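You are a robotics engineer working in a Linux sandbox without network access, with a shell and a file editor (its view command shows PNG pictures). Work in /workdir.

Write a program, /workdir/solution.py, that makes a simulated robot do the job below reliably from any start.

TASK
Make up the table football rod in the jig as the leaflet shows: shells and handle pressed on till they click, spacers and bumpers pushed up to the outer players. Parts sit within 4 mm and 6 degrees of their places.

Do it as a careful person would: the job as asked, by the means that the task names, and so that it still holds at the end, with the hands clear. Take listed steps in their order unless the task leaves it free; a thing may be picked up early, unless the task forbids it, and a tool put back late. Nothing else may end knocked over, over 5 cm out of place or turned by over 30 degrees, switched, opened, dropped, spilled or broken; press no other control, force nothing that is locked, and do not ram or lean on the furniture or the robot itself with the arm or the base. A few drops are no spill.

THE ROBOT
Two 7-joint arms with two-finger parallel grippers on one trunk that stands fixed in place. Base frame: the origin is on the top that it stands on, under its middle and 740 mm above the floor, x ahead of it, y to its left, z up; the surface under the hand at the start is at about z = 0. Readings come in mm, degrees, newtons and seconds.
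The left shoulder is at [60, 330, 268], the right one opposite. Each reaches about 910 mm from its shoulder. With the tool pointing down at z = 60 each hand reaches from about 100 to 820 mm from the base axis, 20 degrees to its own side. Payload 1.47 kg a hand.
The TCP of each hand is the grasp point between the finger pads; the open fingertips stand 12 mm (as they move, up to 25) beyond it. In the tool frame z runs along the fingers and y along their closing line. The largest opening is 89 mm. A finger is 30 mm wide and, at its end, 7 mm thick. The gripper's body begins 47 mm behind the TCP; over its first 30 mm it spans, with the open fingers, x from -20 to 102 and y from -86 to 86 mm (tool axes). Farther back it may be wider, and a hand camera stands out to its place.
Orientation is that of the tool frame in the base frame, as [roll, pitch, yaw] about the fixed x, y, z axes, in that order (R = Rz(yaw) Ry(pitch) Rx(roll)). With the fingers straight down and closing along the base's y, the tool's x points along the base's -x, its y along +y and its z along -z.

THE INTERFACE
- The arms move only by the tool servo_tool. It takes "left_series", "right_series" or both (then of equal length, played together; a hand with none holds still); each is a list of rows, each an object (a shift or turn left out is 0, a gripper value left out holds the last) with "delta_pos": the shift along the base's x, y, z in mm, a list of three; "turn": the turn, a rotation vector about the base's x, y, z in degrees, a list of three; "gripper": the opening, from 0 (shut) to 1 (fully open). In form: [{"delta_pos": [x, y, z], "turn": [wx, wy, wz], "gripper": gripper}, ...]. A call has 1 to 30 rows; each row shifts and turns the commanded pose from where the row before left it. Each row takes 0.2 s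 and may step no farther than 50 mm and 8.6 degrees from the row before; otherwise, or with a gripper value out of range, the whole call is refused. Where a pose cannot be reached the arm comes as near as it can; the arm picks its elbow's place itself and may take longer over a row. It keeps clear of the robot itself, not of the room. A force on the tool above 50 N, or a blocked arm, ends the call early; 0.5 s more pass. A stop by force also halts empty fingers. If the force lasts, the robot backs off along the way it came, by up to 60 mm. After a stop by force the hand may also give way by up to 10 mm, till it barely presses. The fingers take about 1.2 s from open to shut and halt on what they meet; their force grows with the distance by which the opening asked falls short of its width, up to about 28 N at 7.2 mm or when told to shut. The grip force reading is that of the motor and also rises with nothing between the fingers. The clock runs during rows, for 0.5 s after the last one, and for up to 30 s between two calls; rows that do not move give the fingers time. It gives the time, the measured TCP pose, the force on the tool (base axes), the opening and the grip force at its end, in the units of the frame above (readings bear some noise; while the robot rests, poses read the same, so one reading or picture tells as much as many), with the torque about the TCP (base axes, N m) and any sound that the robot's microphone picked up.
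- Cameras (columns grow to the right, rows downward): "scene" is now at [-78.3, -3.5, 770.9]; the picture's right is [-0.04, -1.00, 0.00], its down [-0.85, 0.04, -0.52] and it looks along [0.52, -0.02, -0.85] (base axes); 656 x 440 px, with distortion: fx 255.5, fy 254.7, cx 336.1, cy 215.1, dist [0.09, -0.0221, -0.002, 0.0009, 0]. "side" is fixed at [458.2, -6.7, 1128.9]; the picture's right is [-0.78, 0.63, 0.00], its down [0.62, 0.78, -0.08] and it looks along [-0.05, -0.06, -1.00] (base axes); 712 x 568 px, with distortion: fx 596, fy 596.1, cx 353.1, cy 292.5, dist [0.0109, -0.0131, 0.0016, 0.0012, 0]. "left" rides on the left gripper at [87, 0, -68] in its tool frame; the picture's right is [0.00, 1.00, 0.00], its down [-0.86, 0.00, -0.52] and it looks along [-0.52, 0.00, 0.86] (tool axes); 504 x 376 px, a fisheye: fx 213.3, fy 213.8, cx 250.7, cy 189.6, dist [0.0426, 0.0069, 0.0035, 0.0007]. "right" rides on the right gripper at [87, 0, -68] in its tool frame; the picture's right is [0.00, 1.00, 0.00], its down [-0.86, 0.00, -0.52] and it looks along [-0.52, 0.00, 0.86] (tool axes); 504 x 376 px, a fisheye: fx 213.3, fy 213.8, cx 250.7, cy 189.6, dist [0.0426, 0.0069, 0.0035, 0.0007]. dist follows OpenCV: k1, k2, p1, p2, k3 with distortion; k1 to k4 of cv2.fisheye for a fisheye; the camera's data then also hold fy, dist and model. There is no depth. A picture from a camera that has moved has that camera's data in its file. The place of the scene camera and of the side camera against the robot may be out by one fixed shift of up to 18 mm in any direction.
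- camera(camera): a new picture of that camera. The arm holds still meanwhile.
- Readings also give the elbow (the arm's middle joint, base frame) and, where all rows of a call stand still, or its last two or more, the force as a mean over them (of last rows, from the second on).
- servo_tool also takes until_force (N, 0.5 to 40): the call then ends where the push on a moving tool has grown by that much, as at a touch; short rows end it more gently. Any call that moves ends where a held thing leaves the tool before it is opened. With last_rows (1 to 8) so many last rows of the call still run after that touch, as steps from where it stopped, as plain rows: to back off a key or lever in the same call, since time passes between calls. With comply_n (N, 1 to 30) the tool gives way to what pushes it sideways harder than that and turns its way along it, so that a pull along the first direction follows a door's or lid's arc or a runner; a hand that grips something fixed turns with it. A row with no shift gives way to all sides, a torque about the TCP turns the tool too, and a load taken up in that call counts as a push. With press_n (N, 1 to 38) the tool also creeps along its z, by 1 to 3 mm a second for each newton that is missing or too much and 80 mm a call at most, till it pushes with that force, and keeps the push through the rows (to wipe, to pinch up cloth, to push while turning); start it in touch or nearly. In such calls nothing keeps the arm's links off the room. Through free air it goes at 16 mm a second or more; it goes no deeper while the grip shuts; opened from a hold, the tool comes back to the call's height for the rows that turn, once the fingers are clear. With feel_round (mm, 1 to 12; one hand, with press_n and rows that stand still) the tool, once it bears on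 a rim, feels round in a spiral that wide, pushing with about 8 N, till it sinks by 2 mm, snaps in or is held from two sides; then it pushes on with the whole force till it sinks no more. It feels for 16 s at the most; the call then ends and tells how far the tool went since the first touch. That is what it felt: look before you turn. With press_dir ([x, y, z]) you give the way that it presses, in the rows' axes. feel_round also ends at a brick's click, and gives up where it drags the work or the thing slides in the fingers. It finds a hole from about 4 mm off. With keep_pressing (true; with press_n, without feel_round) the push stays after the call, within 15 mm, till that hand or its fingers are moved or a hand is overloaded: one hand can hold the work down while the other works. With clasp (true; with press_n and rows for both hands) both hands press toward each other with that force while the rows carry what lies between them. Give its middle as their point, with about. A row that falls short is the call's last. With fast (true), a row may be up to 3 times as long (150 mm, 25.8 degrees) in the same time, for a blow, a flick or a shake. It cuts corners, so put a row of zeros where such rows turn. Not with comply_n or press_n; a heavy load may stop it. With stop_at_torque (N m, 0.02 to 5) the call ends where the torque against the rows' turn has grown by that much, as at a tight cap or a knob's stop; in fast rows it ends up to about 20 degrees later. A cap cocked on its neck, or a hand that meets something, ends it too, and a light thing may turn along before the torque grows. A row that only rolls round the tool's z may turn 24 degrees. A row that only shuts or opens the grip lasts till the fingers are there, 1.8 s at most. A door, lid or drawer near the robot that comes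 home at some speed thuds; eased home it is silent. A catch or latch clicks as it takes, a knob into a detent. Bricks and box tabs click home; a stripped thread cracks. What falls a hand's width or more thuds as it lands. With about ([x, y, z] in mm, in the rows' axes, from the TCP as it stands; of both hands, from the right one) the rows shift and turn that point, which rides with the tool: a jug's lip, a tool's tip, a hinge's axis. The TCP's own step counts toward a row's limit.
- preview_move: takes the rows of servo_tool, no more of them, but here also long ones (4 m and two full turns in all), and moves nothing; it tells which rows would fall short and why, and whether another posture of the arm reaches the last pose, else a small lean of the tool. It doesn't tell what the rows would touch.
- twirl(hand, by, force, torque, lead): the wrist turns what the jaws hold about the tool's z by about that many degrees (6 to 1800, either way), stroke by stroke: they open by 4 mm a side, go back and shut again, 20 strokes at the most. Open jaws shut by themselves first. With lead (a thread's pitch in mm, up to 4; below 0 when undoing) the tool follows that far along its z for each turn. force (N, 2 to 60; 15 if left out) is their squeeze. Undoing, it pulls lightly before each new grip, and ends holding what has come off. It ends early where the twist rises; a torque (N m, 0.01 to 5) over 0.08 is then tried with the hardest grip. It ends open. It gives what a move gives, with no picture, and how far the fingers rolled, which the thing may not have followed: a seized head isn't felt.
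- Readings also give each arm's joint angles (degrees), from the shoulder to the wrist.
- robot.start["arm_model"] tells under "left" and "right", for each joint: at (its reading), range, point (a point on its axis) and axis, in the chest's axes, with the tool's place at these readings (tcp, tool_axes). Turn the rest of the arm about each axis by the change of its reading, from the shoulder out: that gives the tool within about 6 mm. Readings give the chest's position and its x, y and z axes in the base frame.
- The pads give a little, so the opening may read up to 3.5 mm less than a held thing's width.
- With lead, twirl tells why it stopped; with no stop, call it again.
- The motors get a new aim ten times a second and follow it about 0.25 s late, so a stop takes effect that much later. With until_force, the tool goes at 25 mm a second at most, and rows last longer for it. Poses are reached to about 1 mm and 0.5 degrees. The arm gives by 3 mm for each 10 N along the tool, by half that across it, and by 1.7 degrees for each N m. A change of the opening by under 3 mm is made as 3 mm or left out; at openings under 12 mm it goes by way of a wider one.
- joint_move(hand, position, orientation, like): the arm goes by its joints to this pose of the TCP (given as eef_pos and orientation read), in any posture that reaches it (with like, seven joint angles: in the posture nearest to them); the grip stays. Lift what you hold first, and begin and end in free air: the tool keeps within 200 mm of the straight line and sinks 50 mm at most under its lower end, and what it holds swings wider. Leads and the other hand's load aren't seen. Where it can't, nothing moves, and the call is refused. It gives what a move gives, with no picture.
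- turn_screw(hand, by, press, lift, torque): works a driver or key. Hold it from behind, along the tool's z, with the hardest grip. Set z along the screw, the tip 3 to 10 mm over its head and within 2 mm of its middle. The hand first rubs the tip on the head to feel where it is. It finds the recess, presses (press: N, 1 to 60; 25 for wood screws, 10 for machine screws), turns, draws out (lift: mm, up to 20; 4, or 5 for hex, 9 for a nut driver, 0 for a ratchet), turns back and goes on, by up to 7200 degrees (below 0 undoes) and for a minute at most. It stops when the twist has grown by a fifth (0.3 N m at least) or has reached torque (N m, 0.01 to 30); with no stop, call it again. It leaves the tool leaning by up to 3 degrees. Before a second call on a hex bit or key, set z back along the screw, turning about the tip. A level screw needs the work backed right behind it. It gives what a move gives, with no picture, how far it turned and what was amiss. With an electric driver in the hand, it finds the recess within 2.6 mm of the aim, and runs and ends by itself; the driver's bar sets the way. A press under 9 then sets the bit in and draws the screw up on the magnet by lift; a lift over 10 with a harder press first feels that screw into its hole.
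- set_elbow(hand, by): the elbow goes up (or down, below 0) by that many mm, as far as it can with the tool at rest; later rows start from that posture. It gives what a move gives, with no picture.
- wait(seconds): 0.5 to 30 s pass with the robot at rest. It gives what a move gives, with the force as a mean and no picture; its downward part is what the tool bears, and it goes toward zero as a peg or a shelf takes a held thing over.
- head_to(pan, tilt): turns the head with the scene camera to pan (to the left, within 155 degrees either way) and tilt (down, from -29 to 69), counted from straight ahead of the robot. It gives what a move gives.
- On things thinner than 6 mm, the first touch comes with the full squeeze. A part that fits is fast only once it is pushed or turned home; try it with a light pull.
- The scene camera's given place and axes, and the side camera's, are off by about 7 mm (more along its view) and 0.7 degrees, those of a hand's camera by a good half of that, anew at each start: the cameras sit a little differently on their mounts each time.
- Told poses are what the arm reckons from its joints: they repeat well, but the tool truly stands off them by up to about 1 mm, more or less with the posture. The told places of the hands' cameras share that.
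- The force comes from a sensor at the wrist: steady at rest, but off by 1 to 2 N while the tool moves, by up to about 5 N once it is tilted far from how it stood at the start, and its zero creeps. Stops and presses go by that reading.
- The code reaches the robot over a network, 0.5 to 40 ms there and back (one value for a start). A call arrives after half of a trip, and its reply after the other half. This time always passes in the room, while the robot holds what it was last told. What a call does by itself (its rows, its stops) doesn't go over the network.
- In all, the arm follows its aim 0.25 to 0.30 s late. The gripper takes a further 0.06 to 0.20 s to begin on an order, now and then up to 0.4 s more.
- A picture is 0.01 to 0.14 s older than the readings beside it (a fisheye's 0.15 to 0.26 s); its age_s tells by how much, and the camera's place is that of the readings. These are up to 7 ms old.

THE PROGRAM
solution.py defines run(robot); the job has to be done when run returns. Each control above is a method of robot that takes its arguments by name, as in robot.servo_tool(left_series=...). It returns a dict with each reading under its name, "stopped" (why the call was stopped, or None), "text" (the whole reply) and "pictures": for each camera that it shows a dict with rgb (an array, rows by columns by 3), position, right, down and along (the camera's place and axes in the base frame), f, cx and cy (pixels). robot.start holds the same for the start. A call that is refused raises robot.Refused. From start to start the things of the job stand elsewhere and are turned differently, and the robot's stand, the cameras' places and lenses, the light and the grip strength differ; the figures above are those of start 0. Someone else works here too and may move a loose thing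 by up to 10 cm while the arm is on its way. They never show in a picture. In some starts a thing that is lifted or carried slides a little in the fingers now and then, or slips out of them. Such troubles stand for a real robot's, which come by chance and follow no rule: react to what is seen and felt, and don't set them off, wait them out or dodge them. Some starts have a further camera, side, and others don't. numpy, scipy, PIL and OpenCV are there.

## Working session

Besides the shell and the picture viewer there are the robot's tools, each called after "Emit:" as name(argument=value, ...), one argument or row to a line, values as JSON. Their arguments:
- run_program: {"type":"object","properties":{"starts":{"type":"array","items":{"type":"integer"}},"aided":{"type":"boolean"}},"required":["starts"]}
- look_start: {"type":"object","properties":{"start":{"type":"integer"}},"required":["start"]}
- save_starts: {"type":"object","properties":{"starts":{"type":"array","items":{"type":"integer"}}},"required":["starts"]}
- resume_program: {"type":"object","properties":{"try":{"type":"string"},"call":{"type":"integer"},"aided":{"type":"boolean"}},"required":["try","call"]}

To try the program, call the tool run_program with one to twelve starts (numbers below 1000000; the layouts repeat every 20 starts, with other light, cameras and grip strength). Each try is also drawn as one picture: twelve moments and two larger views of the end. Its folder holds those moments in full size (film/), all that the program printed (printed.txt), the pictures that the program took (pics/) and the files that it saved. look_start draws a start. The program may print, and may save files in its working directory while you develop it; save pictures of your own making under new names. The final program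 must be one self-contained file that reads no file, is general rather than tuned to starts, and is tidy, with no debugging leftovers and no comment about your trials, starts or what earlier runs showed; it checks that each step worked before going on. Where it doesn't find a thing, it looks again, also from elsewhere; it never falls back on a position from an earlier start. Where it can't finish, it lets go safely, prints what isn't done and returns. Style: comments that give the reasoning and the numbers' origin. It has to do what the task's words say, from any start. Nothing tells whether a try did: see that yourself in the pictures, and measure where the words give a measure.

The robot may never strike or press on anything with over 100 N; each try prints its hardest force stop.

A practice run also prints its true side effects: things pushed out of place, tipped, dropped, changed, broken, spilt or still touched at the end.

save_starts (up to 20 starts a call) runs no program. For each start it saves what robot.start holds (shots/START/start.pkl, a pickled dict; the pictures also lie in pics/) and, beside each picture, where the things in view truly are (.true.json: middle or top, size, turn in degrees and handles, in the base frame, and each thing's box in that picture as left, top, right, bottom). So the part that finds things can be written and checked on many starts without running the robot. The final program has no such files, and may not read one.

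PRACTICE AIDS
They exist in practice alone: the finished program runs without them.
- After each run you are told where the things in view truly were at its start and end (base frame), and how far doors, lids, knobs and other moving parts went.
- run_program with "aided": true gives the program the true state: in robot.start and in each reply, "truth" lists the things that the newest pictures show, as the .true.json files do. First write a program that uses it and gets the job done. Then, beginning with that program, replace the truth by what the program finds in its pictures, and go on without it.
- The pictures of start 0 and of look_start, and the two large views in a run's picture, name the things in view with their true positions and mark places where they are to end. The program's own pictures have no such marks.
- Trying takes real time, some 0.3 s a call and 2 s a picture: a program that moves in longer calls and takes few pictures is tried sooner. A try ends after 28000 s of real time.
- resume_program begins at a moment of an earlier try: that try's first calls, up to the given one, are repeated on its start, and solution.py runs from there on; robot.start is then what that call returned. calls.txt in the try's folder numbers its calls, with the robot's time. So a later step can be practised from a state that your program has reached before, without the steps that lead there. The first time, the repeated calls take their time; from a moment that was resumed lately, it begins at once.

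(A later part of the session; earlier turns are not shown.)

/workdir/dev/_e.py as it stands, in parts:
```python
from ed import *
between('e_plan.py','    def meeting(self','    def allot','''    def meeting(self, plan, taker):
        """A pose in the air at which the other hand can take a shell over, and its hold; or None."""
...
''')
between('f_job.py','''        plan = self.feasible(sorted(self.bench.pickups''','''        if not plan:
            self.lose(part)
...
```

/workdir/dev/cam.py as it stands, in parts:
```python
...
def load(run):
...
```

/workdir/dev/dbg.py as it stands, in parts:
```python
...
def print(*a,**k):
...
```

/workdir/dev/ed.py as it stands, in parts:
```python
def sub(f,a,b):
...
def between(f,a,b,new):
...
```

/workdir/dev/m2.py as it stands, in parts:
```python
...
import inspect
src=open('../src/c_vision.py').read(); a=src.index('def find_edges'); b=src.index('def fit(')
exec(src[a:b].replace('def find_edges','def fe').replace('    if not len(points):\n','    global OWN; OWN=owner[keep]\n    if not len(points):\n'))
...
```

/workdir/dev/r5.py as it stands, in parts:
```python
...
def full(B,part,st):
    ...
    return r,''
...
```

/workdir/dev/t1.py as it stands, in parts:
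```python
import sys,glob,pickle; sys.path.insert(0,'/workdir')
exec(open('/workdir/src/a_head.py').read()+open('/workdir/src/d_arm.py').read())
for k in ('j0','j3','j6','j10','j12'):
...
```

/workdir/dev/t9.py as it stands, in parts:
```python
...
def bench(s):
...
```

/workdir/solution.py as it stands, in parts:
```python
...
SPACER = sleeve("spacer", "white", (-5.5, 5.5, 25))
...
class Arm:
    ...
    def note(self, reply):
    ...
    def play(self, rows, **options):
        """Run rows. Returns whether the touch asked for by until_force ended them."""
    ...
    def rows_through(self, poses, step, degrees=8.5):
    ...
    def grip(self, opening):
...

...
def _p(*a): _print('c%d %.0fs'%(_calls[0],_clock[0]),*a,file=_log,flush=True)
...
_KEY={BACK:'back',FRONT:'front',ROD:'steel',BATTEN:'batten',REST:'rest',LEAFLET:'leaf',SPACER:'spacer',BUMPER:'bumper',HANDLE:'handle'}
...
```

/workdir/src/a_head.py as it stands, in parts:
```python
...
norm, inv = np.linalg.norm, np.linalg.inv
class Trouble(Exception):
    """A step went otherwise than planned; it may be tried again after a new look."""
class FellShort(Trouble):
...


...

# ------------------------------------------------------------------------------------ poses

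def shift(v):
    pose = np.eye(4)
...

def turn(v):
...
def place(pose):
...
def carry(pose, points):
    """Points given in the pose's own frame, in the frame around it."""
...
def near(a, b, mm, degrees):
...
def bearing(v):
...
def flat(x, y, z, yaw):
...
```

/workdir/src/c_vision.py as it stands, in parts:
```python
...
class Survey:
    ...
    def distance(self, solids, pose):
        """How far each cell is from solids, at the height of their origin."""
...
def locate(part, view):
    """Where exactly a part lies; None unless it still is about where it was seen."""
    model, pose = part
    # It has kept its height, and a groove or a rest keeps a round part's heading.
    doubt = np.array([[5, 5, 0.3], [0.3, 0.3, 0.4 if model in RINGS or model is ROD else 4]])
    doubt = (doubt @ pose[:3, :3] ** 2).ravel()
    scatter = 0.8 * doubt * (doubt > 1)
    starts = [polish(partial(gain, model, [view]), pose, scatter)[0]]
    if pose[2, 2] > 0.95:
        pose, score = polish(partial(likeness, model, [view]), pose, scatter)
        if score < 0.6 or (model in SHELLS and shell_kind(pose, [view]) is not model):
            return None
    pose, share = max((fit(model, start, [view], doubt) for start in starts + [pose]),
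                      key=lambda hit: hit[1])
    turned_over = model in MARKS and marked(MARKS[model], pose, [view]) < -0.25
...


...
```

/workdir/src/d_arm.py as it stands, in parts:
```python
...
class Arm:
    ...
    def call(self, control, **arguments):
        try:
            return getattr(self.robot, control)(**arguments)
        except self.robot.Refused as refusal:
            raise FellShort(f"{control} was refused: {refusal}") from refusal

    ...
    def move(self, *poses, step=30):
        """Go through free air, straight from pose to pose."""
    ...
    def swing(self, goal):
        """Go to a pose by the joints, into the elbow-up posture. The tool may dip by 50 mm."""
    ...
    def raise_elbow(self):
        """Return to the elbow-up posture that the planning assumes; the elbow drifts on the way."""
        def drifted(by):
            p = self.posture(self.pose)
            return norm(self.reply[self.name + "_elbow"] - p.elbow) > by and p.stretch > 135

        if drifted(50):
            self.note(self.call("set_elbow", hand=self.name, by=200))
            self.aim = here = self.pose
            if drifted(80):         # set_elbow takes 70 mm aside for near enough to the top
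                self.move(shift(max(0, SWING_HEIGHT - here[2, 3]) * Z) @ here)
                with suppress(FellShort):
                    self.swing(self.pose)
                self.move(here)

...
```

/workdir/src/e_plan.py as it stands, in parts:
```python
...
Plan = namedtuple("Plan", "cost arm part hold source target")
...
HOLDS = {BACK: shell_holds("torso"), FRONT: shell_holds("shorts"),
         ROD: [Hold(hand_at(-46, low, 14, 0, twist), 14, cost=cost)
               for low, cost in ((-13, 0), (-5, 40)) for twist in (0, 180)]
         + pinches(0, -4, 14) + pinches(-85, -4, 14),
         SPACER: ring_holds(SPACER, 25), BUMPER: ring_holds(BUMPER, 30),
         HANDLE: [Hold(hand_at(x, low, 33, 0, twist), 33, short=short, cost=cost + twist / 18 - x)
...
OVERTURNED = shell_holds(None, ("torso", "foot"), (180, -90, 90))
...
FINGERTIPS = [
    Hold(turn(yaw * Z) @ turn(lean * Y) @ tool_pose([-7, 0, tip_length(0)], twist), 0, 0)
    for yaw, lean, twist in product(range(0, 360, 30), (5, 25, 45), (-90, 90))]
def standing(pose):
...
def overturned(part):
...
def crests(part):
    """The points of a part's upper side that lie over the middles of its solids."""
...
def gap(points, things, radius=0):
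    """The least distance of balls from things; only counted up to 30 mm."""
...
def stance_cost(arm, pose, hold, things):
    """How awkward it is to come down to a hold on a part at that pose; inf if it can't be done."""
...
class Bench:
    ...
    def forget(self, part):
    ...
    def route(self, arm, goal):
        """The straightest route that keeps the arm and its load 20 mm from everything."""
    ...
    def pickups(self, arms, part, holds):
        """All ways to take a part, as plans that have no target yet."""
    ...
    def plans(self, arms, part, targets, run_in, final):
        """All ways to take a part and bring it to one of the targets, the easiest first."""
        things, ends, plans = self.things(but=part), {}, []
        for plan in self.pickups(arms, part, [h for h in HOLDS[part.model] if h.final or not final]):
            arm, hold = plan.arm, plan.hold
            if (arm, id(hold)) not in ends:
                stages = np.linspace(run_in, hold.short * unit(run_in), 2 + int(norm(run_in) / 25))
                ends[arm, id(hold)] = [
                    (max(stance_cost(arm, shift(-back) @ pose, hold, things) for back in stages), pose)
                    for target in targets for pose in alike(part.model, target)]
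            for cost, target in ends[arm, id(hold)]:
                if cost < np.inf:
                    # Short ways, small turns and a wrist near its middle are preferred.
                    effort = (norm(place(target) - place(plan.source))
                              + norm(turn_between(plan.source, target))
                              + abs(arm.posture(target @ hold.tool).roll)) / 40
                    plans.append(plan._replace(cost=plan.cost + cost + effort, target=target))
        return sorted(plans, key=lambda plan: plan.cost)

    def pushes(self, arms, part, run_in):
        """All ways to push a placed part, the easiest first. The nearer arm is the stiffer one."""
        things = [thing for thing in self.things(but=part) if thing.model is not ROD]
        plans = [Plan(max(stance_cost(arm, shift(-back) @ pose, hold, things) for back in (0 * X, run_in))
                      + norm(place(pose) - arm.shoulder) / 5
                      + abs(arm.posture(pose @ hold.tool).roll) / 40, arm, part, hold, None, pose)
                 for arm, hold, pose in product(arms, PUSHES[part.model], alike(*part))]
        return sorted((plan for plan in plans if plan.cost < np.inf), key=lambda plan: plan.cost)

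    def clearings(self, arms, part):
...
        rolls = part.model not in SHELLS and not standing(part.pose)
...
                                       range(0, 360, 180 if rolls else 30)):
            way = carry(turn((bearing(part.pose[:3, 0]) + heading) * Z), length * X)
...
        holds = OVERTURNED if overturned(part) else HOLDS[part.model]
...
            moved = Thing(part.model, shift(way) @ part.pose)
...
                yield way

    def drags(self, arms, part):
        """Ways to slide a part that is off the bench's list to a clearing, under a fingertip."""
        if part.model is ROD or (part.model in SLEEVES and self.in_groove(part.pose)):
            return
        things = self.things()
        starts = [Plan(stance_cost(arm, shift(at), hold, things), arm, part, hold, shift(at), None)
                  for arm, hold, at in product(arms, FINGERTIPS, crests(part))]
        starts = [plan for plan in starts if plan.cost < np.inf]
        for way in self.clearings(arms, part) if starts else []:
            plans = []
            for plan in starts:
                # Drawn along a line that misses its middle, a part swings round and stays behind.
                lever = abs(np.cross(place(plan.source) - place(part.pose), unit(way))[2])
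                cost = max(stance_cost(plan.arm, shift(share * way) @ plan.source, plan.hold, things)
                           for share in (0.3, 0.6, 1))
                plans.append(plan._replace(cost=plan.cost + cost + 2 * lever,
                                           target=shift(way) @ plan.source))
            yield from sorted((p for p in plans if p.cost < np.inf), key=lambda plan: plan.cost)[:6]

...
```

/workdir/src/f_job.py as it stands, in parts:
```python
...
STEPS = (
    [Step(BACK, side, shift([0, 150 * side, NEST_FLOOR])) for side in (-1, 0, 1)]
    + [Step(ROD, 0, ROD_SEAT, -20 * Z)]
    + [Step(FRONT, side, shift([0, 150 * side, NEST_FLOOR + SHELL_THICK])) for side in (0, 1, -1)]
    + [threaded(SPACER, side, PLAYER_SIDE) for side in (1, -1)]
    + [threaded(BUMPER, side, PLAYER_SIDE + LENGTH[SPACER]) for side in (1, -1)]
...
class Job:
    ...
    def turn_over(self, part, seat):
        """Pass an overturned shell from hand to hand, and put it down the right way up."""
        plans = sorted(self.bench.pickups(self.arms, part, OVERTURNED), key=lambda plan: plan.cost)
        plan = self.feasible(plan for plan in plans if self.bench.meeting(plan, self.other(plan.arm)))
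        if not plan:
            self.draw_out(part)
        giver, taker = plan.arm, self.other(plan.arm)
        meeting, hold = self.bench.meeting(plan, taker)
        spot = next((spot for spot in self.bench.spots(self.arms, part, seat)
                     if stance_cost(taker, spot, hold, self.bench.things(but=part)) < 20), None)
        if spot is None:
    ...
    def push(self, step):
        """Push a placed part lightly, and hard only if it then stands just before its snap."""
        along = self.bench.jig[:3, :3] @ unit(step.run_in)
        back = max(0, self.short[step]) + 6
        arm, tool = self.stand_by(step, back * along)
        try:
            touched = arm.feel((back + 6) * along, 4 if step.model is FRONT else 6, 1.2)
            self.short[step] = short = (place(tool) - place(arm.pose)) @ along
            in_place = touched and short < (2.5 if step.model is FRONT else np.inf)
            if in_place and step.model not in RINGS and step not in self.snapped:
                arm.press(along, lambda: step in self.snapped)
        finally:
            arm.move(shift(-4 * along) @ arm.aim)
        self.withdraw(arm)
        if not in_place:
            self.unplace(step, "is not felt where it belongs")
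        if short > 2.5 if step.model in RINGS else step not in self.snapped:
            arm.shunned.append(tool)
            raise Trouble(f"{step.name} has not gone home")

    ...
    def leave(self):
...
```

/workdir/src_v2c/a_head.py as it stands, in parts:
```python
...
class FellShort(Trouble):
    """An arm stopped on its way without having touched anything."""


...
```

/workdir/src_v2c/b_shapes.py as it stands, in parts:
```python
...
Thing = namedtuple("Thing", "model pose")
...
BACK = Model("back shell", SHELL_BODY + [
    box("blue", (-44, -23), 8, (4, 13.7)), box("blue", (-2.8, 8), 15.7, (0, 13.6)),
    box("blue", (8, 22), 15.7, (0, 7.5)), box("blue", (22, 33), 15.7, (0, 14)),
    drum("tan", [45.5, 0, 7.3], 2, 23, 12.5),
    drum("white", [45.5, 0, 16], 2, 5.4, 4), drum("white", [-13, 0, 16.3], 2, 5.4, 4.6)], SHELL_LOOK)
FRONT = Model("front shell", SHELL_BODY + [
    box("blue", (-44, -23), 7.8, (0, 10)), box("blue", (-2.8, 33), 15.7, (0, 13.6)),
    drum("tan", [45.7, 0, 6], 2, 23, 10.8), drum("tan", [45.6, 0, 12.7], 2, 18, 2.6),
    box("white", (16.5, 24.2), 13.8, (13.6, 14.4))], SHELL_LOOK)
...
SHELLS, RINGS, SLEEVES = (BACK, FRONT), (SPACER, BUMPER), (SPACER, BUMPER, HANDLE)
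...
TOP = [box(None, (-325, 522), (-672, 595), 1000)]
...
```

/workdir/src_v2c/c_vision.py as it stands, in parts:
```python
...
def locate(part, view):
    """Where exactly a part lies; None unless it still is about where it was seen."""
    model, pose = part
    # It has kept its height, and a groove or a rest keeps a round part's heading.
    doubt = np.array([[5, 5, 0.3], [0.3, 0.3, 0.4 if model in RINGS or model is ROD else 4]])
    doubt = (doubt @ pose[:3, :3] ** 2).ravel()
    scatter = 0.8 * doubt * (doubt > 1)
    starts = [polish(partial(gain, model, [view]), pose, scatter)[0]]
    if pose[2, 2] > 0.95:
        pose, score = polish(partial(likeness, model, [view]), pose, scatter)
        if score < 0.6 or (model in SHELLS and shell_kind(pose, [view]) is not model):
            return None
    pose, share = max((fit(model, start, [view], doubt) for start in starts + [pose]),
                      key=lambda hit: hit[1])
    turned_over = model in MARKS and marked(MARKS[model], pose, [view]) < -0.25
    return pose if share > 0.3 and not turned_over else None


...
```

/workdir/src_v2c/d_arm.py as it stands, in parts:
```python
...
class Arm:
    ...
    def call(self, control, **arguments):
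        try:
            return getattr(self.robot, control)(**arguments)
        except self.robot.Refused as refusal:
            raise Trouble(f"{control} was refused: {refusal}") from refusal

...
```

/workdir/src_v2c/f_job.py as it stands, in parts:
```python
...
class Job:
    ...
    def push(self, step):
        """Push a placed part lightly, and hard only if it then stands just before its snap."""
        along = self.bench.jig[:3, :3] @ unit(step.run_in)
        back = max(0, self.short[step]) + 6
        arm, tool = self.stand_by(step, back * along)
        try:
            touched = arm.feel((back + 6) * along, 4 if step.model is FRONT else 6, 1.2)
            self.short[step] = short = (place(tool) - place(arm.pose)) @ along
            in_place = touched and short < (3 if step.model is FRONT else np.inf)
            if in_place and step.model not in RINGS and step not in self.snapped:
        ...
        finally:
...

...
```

View /workdir/tmp/a.png

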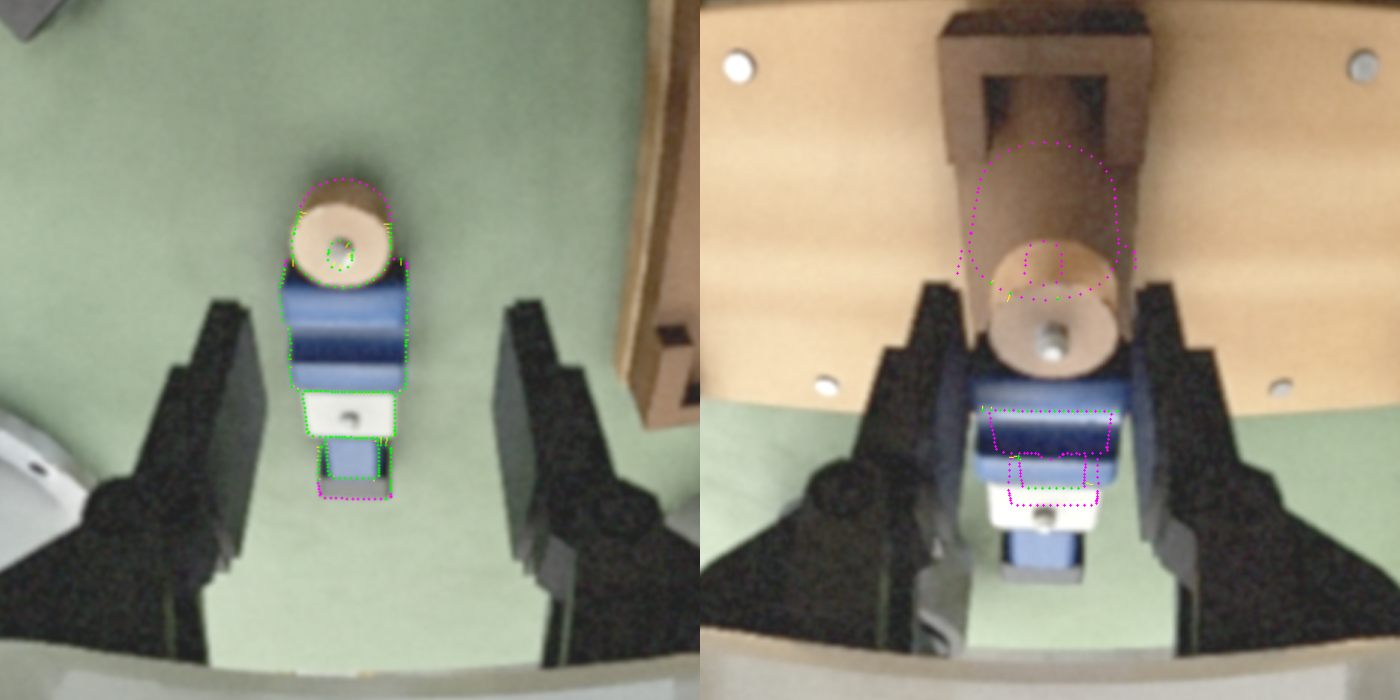

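```bash
cd /workdir/dev; cat > e_.py <<'EOF'
from ed import *
between('e_plan.py','    def clearings(self, arms, part):','    def drags(','''    def clearings(self, arms, part):
        """Level shifts that take a part to where it can be picked up; short, roomy ones first."""
        things, body, ways = self.things(), carry(part.pose, part.model.skin), []
        rolls = part.model not in SHELLS and not standing(part.pose)
        for length, heading in product((18, 30, 45, 65, 90, 120, 150),
                                       range(0, 360, 180 if rolls else 30)):
            way = carry(turn((bearing(part.pose[:3, 0]) + heading) * Z), length * X)
            rooms = [gap(body + share * way, things) for share in np.linspace(0, 1, length // 6)]
            if (min(rooms) > min(rooms[0], 2) - 1.5
                    and distance(TOP, carry(inv(self.jig), body + way)).max() < -20):
                ways.append((length - 4 * gap(body + way + 9 * Z, things), way))
        holds = OVERTURNED if overturned(part) else HOLDS[part.model]
        for _, way in sorted(ways, key=lambda choice: choice[0]):
            moved = Thing(part.model, shift(way) @ part.pose)
            if any(plan.cost < 70 for plan in self.pickups(arms, moved, holds)):
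                yield way

''')
sub('c_vision.py','''    return pose if share > 0.3 and not turned_over else None''','''    return pose if share > 0.3 and near(pose, part.pose, 15, 15) and not turned_over else None''')
sub('d_arm.py','''raise Trouble(f"{control} was refused''','''raise FellShort(f"{control} was refused''')
sub('d_arm.py','''                self.swing(self.pose)
                self.move(here)''','''                with suppress(FellShort):
                    self.swing(self.pose)
                self.move(here)''')
sub('a_head.py','"""An arm stopped on its way without having touched anything."""','"""An arm did not get to its aim, without having touched anything."""')
sub('f_job.py','short < (3 if step.model is FRONT else np.inf)','short < (2.5 if step.model is FRONT else np.inf)')
EOF
python3 e_.py; cat > t10.py <<'EOF'
from r5 import *
B=bench(3); B.forget([t for t in B.loose if t.model is BACK and t.pose[0,3]>480][0]); part=Thing(BACK,flat(287,-93.5,12,3)); B.loose.append(part)
print(full(B,part,STEPS[0]))
EOF
python3 t10.py; cd ..; ./mk.sh; grep -h "left the tool" runs/02[1279]*/log.txt runs/031*/log.txt | grep PRINT | wc -l
```

```text
('no pick drag', 'left cost 10 way [18.  1.] lean 5 24s')
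20
```

```bash
cd /workdir/dev; cat > e_.py <<'EOF'
from ed import *
between('e_plan.py','''        holds = OVERTURNED if overturned(part) else HOLDS[part.model]
        for _, way''','    def drags(','''        holds, rated = OVERTURNED if overturned(part) else HOLDS[part.model], []
        for cost, way in cheapest_first(ways):
            if len(rated) < 10:
                plans = self.pickups(arms, Thing(part.model, shift(way) @ part.pose), holds)
                rated += [(cost + 2 * plan.cost, way) for plan in cheapest_first(plans)[:1]]
        return [way for _, way in cheapest_first(rated)]

''')
sub('a_head.py','''

# ------------------------------------------------------------------------------------ poses''','''

def cheapest_first(choices):
    """Tuples in the order of their first member, a cost; an infinite cost rules one out."""
    return sorted((c for c in choices if c[0] < np.inf), key=lambda choice: choice[0])


# ------------------------------------------------------------------------------------ poses''')
sub('e_plan.py','yield from sorted((p for p in plans if p.cost < np.inf), key=lambda plan: plan.cost)[:6]','yield from cheapest_first(plans)[:6]')
sub('e_plan.py','return sorted((plan for plan in plans if plan.cost < np.inf), key=lambda plan: plan.cost)','return cheapest_first(plans)')
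sub('e_plan.py','return sorted(plans, key=lambda plan: plan.cost)','return cheapest_first(plans)')
sub('f_job.py','sorted(self.bench.pickups(self.arms, part, OVERTURNED), key=lambda plan: plan.cost)','cheapest_first(self.bench.pickups(self.arms, part, OVERTURNED))')
sub('e_plan.py','''        starts = [Plan(stance_cost(arm, shift(at), hold, things), arm, part, hold, shift(at), None)
                  for arm, hold, at in product(arms, FINGERTIPS, crests(part))]
        starts = [plan for plan in starts if plan.cost < np.inf]
''','''        starts = cheapest_first(
            Plan(stance_cost(arm, shift(at), hold, things), arm, part, hold, shift(at), None)
            for arm, hold, at in product(arms, FINGERTIPS, crests(part)))
''')
EOF
python3 e_.py; python3 t10.py
cat > drop2.py <<'EOF'

# ---- practice only: let shells fall on purpose, to test the recovery
_rng=[None]; _left=[4]
_hover=Job.hover
def _hv(self,arm,tool,height=28):
    if _rng[0] is None: _rng[0]=np.random.default_rng(int(abs(sum(arm.robot.start['left_eef_pos']))*10+arm.robot.start['pictures']['left']['f']*100))
    if arm.load and arm.load.model in SHELLS and _sys._getframe(1).f_code.co_name=='bring' and _left[0]>(2 if arm.load.model is BACK else 0) and _rng[0].random()<.45:
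        _left[0]-=1
        if _rng[0].random()<.2: _hover(self,arm,tool,height); rows=[{},{},{}]; k=0
        else:
            rows=arm.rows_through(self.bench.route(arm,shift(height*Z)@tool),35)
            k=int(_rng[0].integers(max(0,len(rows)-12),len(rows)-2))
            rows=[dict(r) for r in rows[:k+4]]
        rows[k]['gripper']=(arm.opening+9)/89
        _p('DROP',arm.load.model.name,'row',k)
        arm.play(rows[:-30])
        arm.note(arm.robot.servo_tool(**{arm.name+'_series':rows[-30:]})); arm.aim=arm.pose
        arm.play([{}]*3); arm.grip(0); arm.play([{}]*5)
        _p('  truth',min([(norm(x['centre'][:2]-place(arm.pose)[:2]),np.array(x['centre']),x['yaw'],x['tilt']) for x in _truth[0] if _KEY[arm.load.model] in x['name']],key=lambda t:t[0],default=0),'hand',place(arm.pose))
        raise Trouble('dropped on purpose')
    _hover(self,arm,tool,height)
Job.hover=_hv
def print(*a,**k): _p('PRINT',*a); (_print(str(a[0])[:60]) if not str(a[0]).startswith('Setback') else 0)
_bring=Job.bring
def _br(self,step):
    if step.model is SPACER: self.leave(); raise SystemError('shells done')
    _bring(self,step)
Job.bring=_br
EOF
cd ..; ./mk.sh dev/drop2.py
```

```text
('no pick drag', 'left cost 16 way [-10.  15.] lean 5 32s')
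```

Emit:
run_program(
  starts=[60,61,62,63,65,68,69,70,72,75,77,79],
  aided=true,
)

```text
start 60: the program ran to its end; ended at 792 s after 428 calls; force stops 0; side effects: none; picture: runs/032_start60/film.png
truly, at the start (base frame, mm): player back shell middle [306.0, 343.0, 10.0], turned -144.0 degrees; player back shell middle [551.0, 305.0, 10.0], turned 172.0 degrees; player back shell middle [246.0, 196.0, 10.0], turned 16.0 degrees; steel rod middle [366.0, -87.0, 30.0], turned -3.0 degrees; nylon spacer middle [438.0, 7.0, 22.0], turned 90.0 degrees; rubber bumper middle [438.0, -48.0, 25.0], turned 90.0 degrees; nylon spacer middle [436.0, -268.0, 22.0], turned 90.0 degrees; rubber bumper middle [436.0, -323.0, 25.0], turned 90.0 degrees; player front shell middle [251.0, -425.0, 7.0], turned 17.0 degrees; player front shell middle [560.0, -392.0, 7.0], turned -102.0 degrees; player front shell middle [393.0, -526.0, 7.0], turned -180.0 degrees; rod handle middle [437.0, -160.0, 27.0], turned -90.0 degrees; grooved batten middle [437.0, -158.0, 6.0], turned -90.0 degrees; leaflet middle [588.0, -62.0, 133.0], turned -87.0 degrees; rod rest middle [367.0, -85.0, 16.0], turned -93.0 degrees
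truly, at the end (base frame, mm): player back shell middle [240.0, 60.0, 34.0], turned -90.0 degrees; player back shell middle [241.0, -239.0, 34.0], turned -90.0 degrees; player back shell middle [240.0, -90.0, 34.0], turned -90.0 degrees; steel rod middle [255.0, -123.0, 38.0], turned 0.0 degrees; nylon spacer middle [438.0, 7.0, 22.0], turned 90.0 degrees; rubber bumper middle [438.0, -48.0, 25.0], turned 90.0 degrees; nylon spacer middle [436.0, -268.0, 22.0], turned 90.0 degrees; rubber bumper middle [436.0, -323.0, 25.0], turned 90.0 degrees; player front shell middle [240.0, -90.0, 45.0], turned -90.0 degrees; player front shell middle [240.0, 60.0, 45.0], turned -90.0 degrees; player front shell middle [241.0, -239.0, 45.0], turned -90.0 degrees; rod handle middle [437.0, -160.0, 27.0], turned -90.0 degrees
CRASH

start 61: the program ran to its end; ended at 1137 s after 610 calls; force stops 0; side effects: none; picture: runs/032_start61/film.png
truly, at the start (base frame, mm): player back shell middle [492.0, 222.0, 10.0], turned -104.0 degrees; player back shell middle [415.0, 314.0, 10.0], turned 52.0 degrees; player back shell middle [132.0, 165.0, 10.0], turned -58.0 degrees; steel rod middle [319.0, -124.0, 30.0], turned -2.0 degrees; nylon spacer middle [422.0, 81.0, 22.0], turned 86.0 degrees; rubber bumper middle [418.0, 26.0, 25.0], turned 86.0 degrees; nylon spacer middle [401.0, -194.0, 22.0], turned 86.0 degrees; rubber bumper middle [397.0, -248.0, 25.0], turned 86.0 degrees; player front shell middle [292.0, -335.0, 7.0], turned 97.0 degrees; player front shell middle [479.0, -464.0, 7.0], turned 106.0 degrees; player front shell middle [237.0, -629.0, 7.0], turned 4.0 degrees; rod handle middle [409.0, -86.0, 27.0], turned -94.0 degrees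; leaflet middle [587.0, -130.0, 133.0], turned -88.0 degrees; grooved batten middle [409.0, -84.0, 6.0], turned -94.0 degrees; rod rest middle [320.0, -122.0, 16.0], turned -92.0 degrees
truly, at the end (base frame, mm): player back shell middle [191.0, -239.0, 34.0], turned -90.0 degrees; player back shell middle [190.0, -89.0, 34.0], turned -90.0 degrees; player back shell middle [191.0, 60.0, 34.0], turned -90.0 degrees; steel rod middle [205.0, -123.0, 38.0], turned 0.0 degrees; nylon spacer middle [422.0, 81.0, 22.0], turned -56.0 degrees; rubber bumper middle [418.0, 26.0, 25.0], turned 0.0 degrees; nylon spacer middle [401.0, -194.0, 22.0], turned -58.0 degrees; rubber bumper middle [397.0, -248.0, 25.0], turned 2.0 degrees; player front shell middle [191.0, 60.0, 45.0], turned -90.0 degrees; player front shell middle [190.0, -239.0, 45.0], turned -90.0 degrees; player front shell middle [190.0, -89.0, 45.0], turned -90.0 degrees; rod handle middle [409.0, -86.0, 27.0], turned -94.0 degrees
CRASH

start 62: the program ran to its end; ended at 790 s after 444 calls; force stops 0; side effects: none; picture: runs/032_start62/film.png
truly, at the start (base frame, mm): player back shell middle [287.0, 316.0, 10.0], turned -79.0 degrees; player back shell middle [452.0, 284.0, 10.0], turned 36.0 degrees; player back shell middle [160.0, 237.0, 10.0], turned -100.0 degrees; steel rod middle [331.0, -19.0, 30.0], turned 1.0 degrees; nylon spacer middle [428.0, 123.0, 22.0], turned 90.0 degrees; rubber bumper middle [427.0, 68.0, 25.0], turned 90.0 degrees; nylon spacer middle [427.0, -152.0, 22.0], turned 90.0 degrees; rubber bumper middle [427.0, -207.0, 25.0], turned 90.0 degrees; player front shell middle [419.0, -409.0, 7.0], turned -38.0 degrees; player front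 shell middle [225.0, -324.0, 7.0], turned 157.0 degrees; player front shell middle [249.0, -593.0, 7.0], turned 84.0 degrees; rod handle middle [427.0, -44.0, 27.0], turned -90.0 degrees; rod rest middle [331.0, -17.0, 16.0], turned -89.0 degrees; leaflet middle [577.0, -30.0, 133.0], turned -94.0 degrees; grooved batten middle [427.0, -42.0, 6.0], turned -90.0 degrees
truly, at the end (base frame, mm): player back shell middle [190.0, 109.0, 34.0], turned -90.0 degrees; player back shell middle [191.0, -189.0, 34.0], turned -90.0 degrees; player back shell middle [190.0, -39.0, 34.0], turned -90.0 degrees; steel rod middle [205.0, -71.0, 38.0], turned 0.0 degrees; nylon spacer middle [428.0, 123.0, 22.0], turned 90.0 degrees; rubber bumper middle [427.0, 68.0, 25.0], turned 90.0 degrees; nylon spacer middle [427.0, -152.0, 22.0], turned 90.0 degrees; rubber bumper middle [427.0, -207.0, 25.0], turned 90.0 degrees; player front shell middle [190.0, 109.0, 45.0], turned -90.0 degrees; player front shell middle [190.0, -189.0, 45.0], turned -90.0 degrees; player front shell middle [190.0, -39.0, 45.0], turned -90.0 degrees; rod handle middle [427.0, -44.0, 27.0], turned -90.0 degrees
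CRASH

start 63: the program ran to its end; ended at 689 s after 382 calls; force stops 0; side effects: none; picture: runs/032_start63/film.png
truly, at the start (base frame, mm): player back shell middle [495.0, 298.0, 10.0], turned -178.0 degrees; player back shell middle [346.0, 311.0, 10.0], turned 141.0 degrees; player back shell middle [219.0, 237.0, 10.0], turned 119.0 degrees; steel rod middle [385.0, -33.0, 30.0], turned -1.0 degrees; nylon spacer middle [507.0, 163.0, 22.0], turned 80.0 degrees; rubber bumper middle [498.0, 109.0, 25.0], turned 80.0 degrees; nylon spacer middle [461.0, -108.0, 22.0], turned 80.0 degrees; rubber bumper middle [452.0, -162.0, 25.0], turned 80.0 degrees; player front shell middle [337.0, -269.0, 7.0], turned 14.0 degrees; player front shell middle [221.0, -355.0, 7.0], turned 61.0 degrees; player front shell middle [528.0, -372.0, 7.0], turned -171.0 degrees; rod handle middle [479.0, -2.0, 27.0], turned -100.0 degrees; rod rest middle [385.0, -31.0, 16.0], turned -91.0 degrees; grooved batten middle [480.0, 0.0, 6.0], turned -100.0 degrees; leaflet middle [650.0, -1.0, 133.0], turned -89.0 degrees
truly, at the end (base frame, mm): player back shell middle [241.0, -140.0, 34.0], turned -90.0 degrees; player back shell middle [241.0, 160.0, 34.0], turned -90.0 degrees; player back shell middle [240.0, 10.0, 34.0], turned -90.0 degrees; steel rod middle [255.0, -22.0, 38.0], turned 0.0 degrees; nylon spacer middle [507.0, 163.0, 22.0], turned 80.0 degrees; rubber bumper middle [498.0, 109.0, 25.0], turned 80.0 degrees; nylon spacer middle [461.0, -108.0, 22.0], turned 80.0 degrees; rubber bumper middle [452.0, -162.0, 25.0], turned 80.0 degrees; player front shell middle [241.0, -140.0, 45.0], turned -90.0 degrees; player front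 shell middle [240.0, 10.0, 45.0], turned -90.0 degrees; player front shell middle [241.0, 160.0, 45.0], turned -90.0 degrees; rod handle middle [479.0, -2.0, 27.0], turned -100.0 degrees
CRASH

start 65: the program ran to its end; ended at 511 s after 290 calls; force stops 0; side effects: none; picture: runs/032_start65/film.png
truly, at the start (base frame, mm): player back shell middle [161.0, 148.0, 10.0], turned -96.0 degrees; player back shell middle [251.0, 360.0, 10.0], turned 51.0 degrees; player back shell middle [290.0, 237.0, 10.0], turned -59.0 degrees; steel rod middle [327.0, -111.0, 30.0], turned 1.0 degrees; nylon spacer middle [391.0, 102.0, 22.0], turned 95.0 degrees; rubber bumper middle [396.0, 47.0, 25.0], turned 95.0 degrees; nylon spacer middle [415.0, -172.0, 22.0], turned 95.0 degrees; rubber bumper middle [420.0, -227.0, 25.0], turned 95.0 degrees; player front shell middle [311.0, -362.0, 7.0], turned -144.0 degrees; player front shell middle [446.0, -503.0, 7.0], turned 146.0 degrees; player front shell middle [223.0, -525.0, 7.0], turned 61.0 degrees; rod handle middle [406.0, -64.0, 27.0], turned -85.0 degrees; leaflet middle [558.0, -157.0, 133.0], turned -89.0 degrees; grooved batten middle [405.0, -62.0, 6.0], turned -85.0 degrees; rod rest middle [328.0, -109.0, 16.0], turned -89.0 degrees
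truly, at the end (base frame, mm): player back shell middle [191.0, -239.0, 34.0], turned -90.0 degrees; player back shell middle [190.0, -90.0, 34.0], turned -90.0 degrees; player back shell middle [191.0, 60.0, 34.0], turned -90.0 degrees; steel rod middle [205.0, -121.0, 38.0], turned 0.0 degrees; nylon spacer middle [391.0, 102.0, 22.0], turned 95.0 degrees; rubber bumper middle [396.0, 47.0, 25.0], turned 95.0 degrees; nylon spacer middle [415.0, -172.0, 22.0], turned 95.0 degrees; rubber bumper middle [420.0, -227.0, 25.0], turned 95.0 degrees; player front shell middle [191.0, -239.0, 45.0], turned -90.0 degrees; player front shell middle [190.0, -90.0, 45.0], turned -90.0 degrees; player front shell middle [190.0, 60.0, 45.0], turned -90.0 degrees; rod handle middle [406.0, -64.0, 27.0], turned -85.0 degrees
CRASH

start 68: the program ran to its end; ended at 1004 s after 548 calls; force stops 0; side effects: none; picture: runs/032_start68/film.png
truly, at the start (base frame, mm): player back shell middle [504.0, 167.0, 10.0], turned 82.0 degrees; player back shell middle [137.0, 198.0, 10.0], turned 76.0 degrees; player back shell middle [246.0, 196.0, 10.0], turned -3.0 degrees; steel rod middle [311.0, -123.0, 30.0], turned 0.0 degrees; nylon spacer middle [430.0, 18.0, 22.0], turned 91.0 degrees; rubber bumper middle [431.0, -37.0, 25.0], turned 91.0 degrees; nylon spacer middle [436.0, -257.0, 22.0], turned 91.0 degrees; rubber bumper middle [437.0, -312.0, 25.0], turned 91.0 degrees; player front shell middle [238.0, -518.0, 7.0], turned 87.0 degrees; player front shell middle [437.0, -424.0, 7.0], turned -84.0 degrees; player front shell middle [425.0, -559.0, 7.0], turned 78.0 degrees; rod handle middle [433.0, -150.0, 27.0], turned -89.0 degrees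; leaflet middle [573.0, -132.0, 133.0], turned -90.0 degrees; rod rest middle [312.0, -120.0, 16.0], turned -90.0 degrees; grooved batten middle [433.0, -147.0, 6.0], turned -89.0 degrees
truly, at the end (base frame, mm): player back shell middle [191.0, -89.0, 34.0], turned -90.0 degrees; player back shell middle [191.0, -239.0, 34.0], turned -90.0 degrees; player back shell middle [191.0, 60.0, 34.0], turned -90.0 degrees; steel rod middle [206.0, -122.0, 38.0], turned 0.0 degrees; nylon spacer middle [430.0, 18.0, 22.0], turned 91.0 degrees; rubber bumper middle [431.0, -37.0, 25.0], turned 91.0 degrees; nylon spacer middle [436.0, -257.0, 22.0], turned 91.0 degrees; rubber bumper middle [437.0, -312.0, 25.0], turned 91.0 degrees; player front shell middle [191.0, -89.0, 45.0], turned -90.0 degrees; player front shell middle [191.0, 60.0, 45.0], turned -90.0 degrees; player front shell middle [191.0, -239.0, 45.0], turned -90.0 degrees; rod handle middle [433.0, -150.0, 27.0], turned -89.0 degrees
CRASH

start 69: the program ran to its end; ended at 1573 s after 800 calls; force stops 0; side effects: none; picture: runs/032_start69/film.png
truly, at the start (base frame, mm): player back shell middle [410.0, 282.0, 10.0], turned -102.0 degrees; player back shell middle [427.0, 176.0, 10.0], turned -80.0 degrees; player back shell middle [245.0, 143.0, 10.0], turned 136.0 degrees; steel rod middle [373.0, -172.0, 30.0], turned 0.0 degrees; nylon spacer middle [482.0, 27.0, 22.0], turned 88.0 degrees; rubber bumper middle [480.0, -28.0, 25.0], turned 88.0 degrees; nylon spacer middle [471.0, -248.0, 22.0], turned 88.0 degrees; rubber bumper middle [468.0, -303.0, 25.0], turned 88.0 degrees; player front shell middle [275.0, -535.0, 7.0], turned -117.0 degrees; player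 front shell middle [317.0, -394.0, 7.0], turned 111.0 degrees; player front shell middle [499.0, -636.0, 7.0], turned 60.0 degrees; rod handle middle [475.0, -140.0, 27.0], turned -92.0 degrees; leaflet middle [639.0, -227.0, 133.0], turned -95.0 degrees; rod rest middle [373.0, -170.0, 16.0], turned -90.0 degrees; grooved batten middle [475.0, -138.0, 6.0], turned -92.0 degrees
truly, at the end (base frame, mm): player back shell middle [240.0, -291.0, 34.0], turned -90.0 degrees; player back shell middle [240.0, -140.0, 34.0], turned -90.0 degrees; player back shell middle [240.0, 10.0, 34.0], turned -90.0 degrees; steel rod middle [255.0, -172.0, 38.0], turned 0.0 degrees; nylon spacer middle [482.0, 27.0, 22.0], turned 88.0 degrees; rubber bumper middle [480.0, -28.0, 25.0], turned 88.0 degrees; nylon spacer middle [471.0, -248.0, 22.0], turned 88.0 degrees; rubber bumper middle [468.0, -303.0, 25.0], turned 88.0 degrees; player front shell middle [275.0, -535.0, 7.0], turned -117.0 degrees; player front shell middle [240.0, -142.0, 51.0], turned -90.0 degrees; player front shell middle [499.0, -636.0, 7.0], turned 60.0 degrees; rod handle middle [475.0, -140.0, 27.0], turned -92.0 degrees
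Not done, or not made sure of: the middle front shell, the l

start 70: the program ran to its end; ended at 950 s after 530 calls; force stops 0; side effects: none; picture: runs/032_start70/film.png
truly, at the start (base frame, mm): player back shell middle [202.0, 264.0, 10.0], turned 174.0 degrees; player back shell middle [304.0, 252.0, 10.0], turned -147.0 degrees; player back shell middle [498.0, 135.0, 10.0], turned 75.0 degrees; steel rod middle [333.0, -160.0, 30.0], turned 1.0 degrees; nylon spacer middle [399.0, 18.0, 22.0], turned 92.0 degrees; rubber bumper middle [401.0, -37.0, 25.0], turned 92.0 degrees; nylon spacer middle [408.0, -257.0, 22.0], turned 92.0 degrees; rubber bumper middle [410.0, -312.0, 25.0], turned 92.0 degrees; player front shell middle [275.0, -378.0, 7.0], turned 121.0 degrees; player front shell middle [287.0, -508.0, 7.0], turned -83.0 degrees; player front shell middle [255.0, -653.0, 7.0], turned -121.0 degrees; rod handle middle [405.0, -149.0, 27.0], turned -88.0 degrees; leaflet middle [552.0, -156.0, 133.0], turned -92.0 degrees; grooved batten middle [405.0, -147.0, 6.0], turned -88.0 degrees; rod rest middle [334.0, -157.0, 16.0], turned -89.0 degrees
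truly, at the end (base frame, mm): player back shell middle [191.0, -239.0, 34.0], turned -90.0 degrees; player back shell middle [190.0, -89.0, 34.0], turned -90.0 degrees; player back shell middle [191.0, 59.0, 34.0], turned -90.0 degrees; steel rod middle [206.0, -123.0, 38.0], turned 0.0 degrees; nylon spacer middle [399.0, 18.0, 22.0], turned 92.0 degrees; rubber bumper middle [401.0, -37.0, 25.0], turned 92.0 degrees; nylon spacer middle [408.0, -257.0, 22.0], turned 92.0 degrees; rubber bumper middle [410.0, -312.0, 25.0], turned 92.0 degrees; player front shell middle [191.0, 59.0, 45.0], turned -90.0 degrees; player front shell middle [190.0, -89.0, 45.0], turned -90.0 degrees; player front shell middle [191.0, -239.0, 45.0], turned -90.0 degrees; rod handle middle [405.0, -149.0, 27.0], turned -88.0 degrees
CRASH

start 72: the program ran to its end; ended at 920 s after 391 calls; force stops 0; side effects: none; picture: runs/032_start72/film.png
truly, at the start (base frame, mm): player back shell middle [462.0, 406.0, 10.0], turned 145.0 degrees; player back shell middle [185.0, 361.0, 10.0], turned -129.0 degrees; player back shell middle [461.0, 258.0, 10.0], turned 62.0 degrees; steel rod middle [363.0, -15.0, 30.0], turned 2.0 degrees; nylon spacer middle [466.0, 160.0, 22.0], turned 89.0 degrees; rubber bumper middle [465.0, 105.0, 25.0], turned 89.0 degrees; nylon spacer middle [459.0, -115.0, 22.0], turned 89.0 degrees; rubber bumper middle [458.0, -170.0, 25.0], turned 89.0 degrees; player front shell middle [445.0, -309.0, 7.0], turned 79.0 degrees; player front shell middle [249.0, -426.0, 7.0], turned 100.0 degrees; player front shell middle [310.0, -285.0, 7.0], turned -60.0 degrees; rod handle middle [462.0, -7.0, 27.0], turned -91.0 degrees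; rod rest middle [364.0, -12.0, 16.0], turned -88.0 degrees; grooved batten middle [462.0, -5.0, 6.0], turned -91.0 degrees; leaflet middle [611.0, -29.0, 133.0], turned -93.0 degrees
truly, at the end (base frame, mm): player back shell middle [240.0, 11.0, 34.0], turned -90.0 degrees; player back shell middle [287.0, 296.0, 9.0], turned -21.0 degrees; player back shell middle [241.0, -140.0, 34.0], turned -90.0 degrees; steel rod middle [363.0, -15.0, 30.0], turned 2.0 degrees; nylon spacer middle [466.0, 160.0, 22.0], turned 89.0 degrees; rubber bumper middle [465.0, 105.0, 25.0], turned 89.0 degrees; nylon spacer middle [459.0, -115.0, 22.0], turned 89.0 degrees; rubber bumper middle [458.0, -170.0, 25.0], turned 89.0 degrees; player front shell middle [445.0, -309.0, 7.0], turned 79.0 degrees; player front shell middle [249.0, -426.0, 7.0], turned 100.0 degrees; player front shell middle [310.0, -285.0, 7.0], turned -60.0 degrees; rod handle middle [462.0, -7.0, 27.0], turned -91.0 degrees
Not done, or not made sure of: the left back shell, the rod,

start 75: the program ran to its end; ended at 893 s after 493 calls; force stops 0; side effects: none; picture: runs/032_start75/film.png
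truly, at the start (base frame, mm): player back shell middle [361.0, 347.0, 10.0], turned 42.0 degrees; player back shell middle [351.0, 143.0, 10.0], turned 55.0 degrees; player back shell middle [259.0, 414.0, 10.0], turned 15.0 degrees; steel rod middle [245.0, -68.0, 30.0], turned 0.0 degrees; nylon spacer middle [324.0, -9.0, 22.0], turned 90.0 degrees; rubber bumper middle [323.0, -64.0, 25.0], turned 90.0 degrees; nylon spacer middle [321.0, -284.0, 22.0], turned 90.0 degrees; rubber bumper middle [321.0, -339.0, 25.0], turned 90.0 degrees; player front shell middle [196.0, -340.0, 7.0], turned -31.0 degrees; player front shell middle [476.0, -490.0, 7.0], turned 28.0 degrees; player front shell middle [152.0, -479.0, 7.0], turned 35.0 degrees; rod handle middle [322.0, -176.0, 27.0], turned -90.0 degrees; leaflet middle [535.0, -97.0, 133.0], turned -88.0 degrees; rod rest middle [246.0, -65.0, 16.0], turned -90.0 degrees; grooved batten middle [322.0, -174.0, 6.0], turned -90.0 degrees
truly, at the end (base frame, mm): player back shell middle [140.0, 109.0, 34.0], turned -90.0 degrees; player back shell middle [140.0, -189.0, 34.0], turned -90.0 degrees; player back shell middle [140.0, -39.0, 34.0], turned -90.0 degrees; steel rod middle [155.0, -71.0, 38.0], turned 0.0 degrees; nylon spacer middle [324.0, -9.0, 22.0], turned 0.0 degrees; rubber bumper middle [323.0, -64.0, 25.0], turned 0.0 degrees; nylon spacer middle [321.0, -284.0, 22.0], turned 179.0 degrees; rubber bumper middle [321.0, -339.0, 25.0], turned 133.0 degrees; player front shell middle [140.0, -189.0, 45.0], turned -90.0 degrees; player front shell middle [140.0, -39.0, 45.0], turned -90.0 degrees; player front shell middle [140.0, 109.0, 45.0], turned -90.0 degrees; rod handle middle [322.0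, -175.0, 27.0], turned -166.0 degrees
CRASH

start 77: the program ran to its end; ended at 786 s after 430 calls; force stops 0; side effects: none; picture: runs/032_start77/film.png
truly, at the start (base frame, mm): player back shell middle [152.0, 583.0, 10.0], turned 112.0 degrees; player back shell middle [263.0, 477.0, 10.0], turned -164.0 degrees; player back shell middle [407.0, 533.0, 10.0], turned 84.0 degrees; steel rod middle [374.0, 133.0, 30.0], turned -2.0 degrees; nylon spacer middle [457.0, 349.0, 22.0], turned 90.0 degrees; rubber bumper middle [457.0, 294.0, 25.0], turned 90.0 degrees; nylon spacer middle [458.0, 74.0, 22.0], turned 90.0 degrees; rubber bumper middle [458.0, 19.0, 25.0], turned 90.0 degrees; player front shell middle [344.0, -393.0, 7.0], turned 65.0 degrees; player front shell middle [397.0, -185.0, 7.0], turned 12.0 degrees; player front shell middle [224.0, -236.0, 7.0], turned -140.0 degrees; rod handle middle [457.0, 182.0, 27.0], turned -90.0 degrees; leaflet middle [630.0, 161.0, 133.0], turned -84.0 degrees; rod rest middle [374.0, 135.0, 16.0], turned -92.0 degrees; grooved batten middle [457.0, 184.0, 6.0], turned -90.0 degrees
truly, at the end (base frame, mm): player back shell middle [241.0, 210.0, 34.0], turned -90.0 degrees; player back shell middle [241.0, 360.0, 34.0], turned -90.0 degrees; player back shell middle [241.0, 59.0, 34.0], turned -90.0 degrees; steel rod middle [256.0, 178.0, 38.0], turned 0.0 degrees; nylon spacer middle [457.0, 349.0, 22.0], turned 90.0 degrees; rubber bumper middle [457.0, 294.0, 25.0], turned 90.0 degrees; nylon spacer middle [458.0, 74.0, 22.0], turned 90.0 degrees; rubber bumper middle [458.0, 19.0, 25.0], turned 90.0 degrees; player front shell middle [241.0, 59.0, 45.0], turned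 -90.0 degrees; player front shell middle [240.0, 210.0, 45.0], turned -90.0 degrees; player front shell middle [241.0, 360.0, 45.0], turned -90.0 degrees; rod handle middle [457.0, 182.0, 27.0], turned -90.0 degrees
CRASH

start 79: the program ran to its end; ended at 936 s after 512 calls; force stops 0; side effects: none; picture: runs/032_start79/film.png
truly, at the start (base frame, mm): player back shell middle [459.0, 440.0, 10.0], turned -72.0 degrees; player back shell middle [501.0, 304.0, 10.0], turned 5.0 degrees; player back shell middle [396.0, 316.0, 10.0], turned 126.0 degrees; steel rod middle [374.0, -43.0, 30.0], turned -2.0 degrees; nylon spacer middle [490.0, 149.0, 22.0], turned 82.0 degrees; rubber bumper middle [482.0, 95.0, 25.0], turned 82.0 degrees; nylon spacer middle [451.0, -123.0, 22.0], turned 82.0 degrees; rubber bumper middle [443.0, -177.0, 25.0], turned 82.0 degrees; player front shell middle [343.0, -255.0, 7.0], turned -43.0 degrees; player front shell middle [541.0, -320.0, 7.0], turned 175.0 degrees; player front shell middle [396.0, -404.0, 7.0], turned -38.0 degrees; rod handle middle [466.0, -16.0, 27.0], turned -98.0 degrees; rod rest middle [375.0, -40.0, 16.0], turned -92.0 degrees; grooved batten middle [467.0, -14.0, 6.0], turned -98.0 degrees; leaflet middle [635.0, -21.0, 133.0], turned -92.0 degrees
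truly, at the end (base frame, mm): player back shell middle [241.0, 159.0, 34.0], turned -90.0 degrees; player back shell middle [241.0, -139.0, 34.0], turned -90.0 degrees; player back shell middle [241.0, 10.0, 34.0], turned -90.0 degrees; steel rod middle [256.0, -23.0, 38.0], turned 0.0 degrees; nylon spacer middle [490.0, 149.0, 22.0], turned 82.0 degrees; rubber bumper middle [482.0, 95.0, 25.0], turned 82.0 degrees; nylon spacer middle [451.0, -123.0, 22.0], turned 82.0 degrees; rubber bumper middle [443.0, -177.0, 25.0], turned 82.0 degrees; player front shell middle [241.0, 10.0, 45.0], turned -90.0 degrees; player front shell middle [240.0, 159.0, 45.0], turned -90.0 degrees; player front shell middle [241.0, -139.0, 45.0], turned -90.0 degrees; rod handle middle [466.0, -16.0, 27.0], turned -98.0 degrees
CRASH
```

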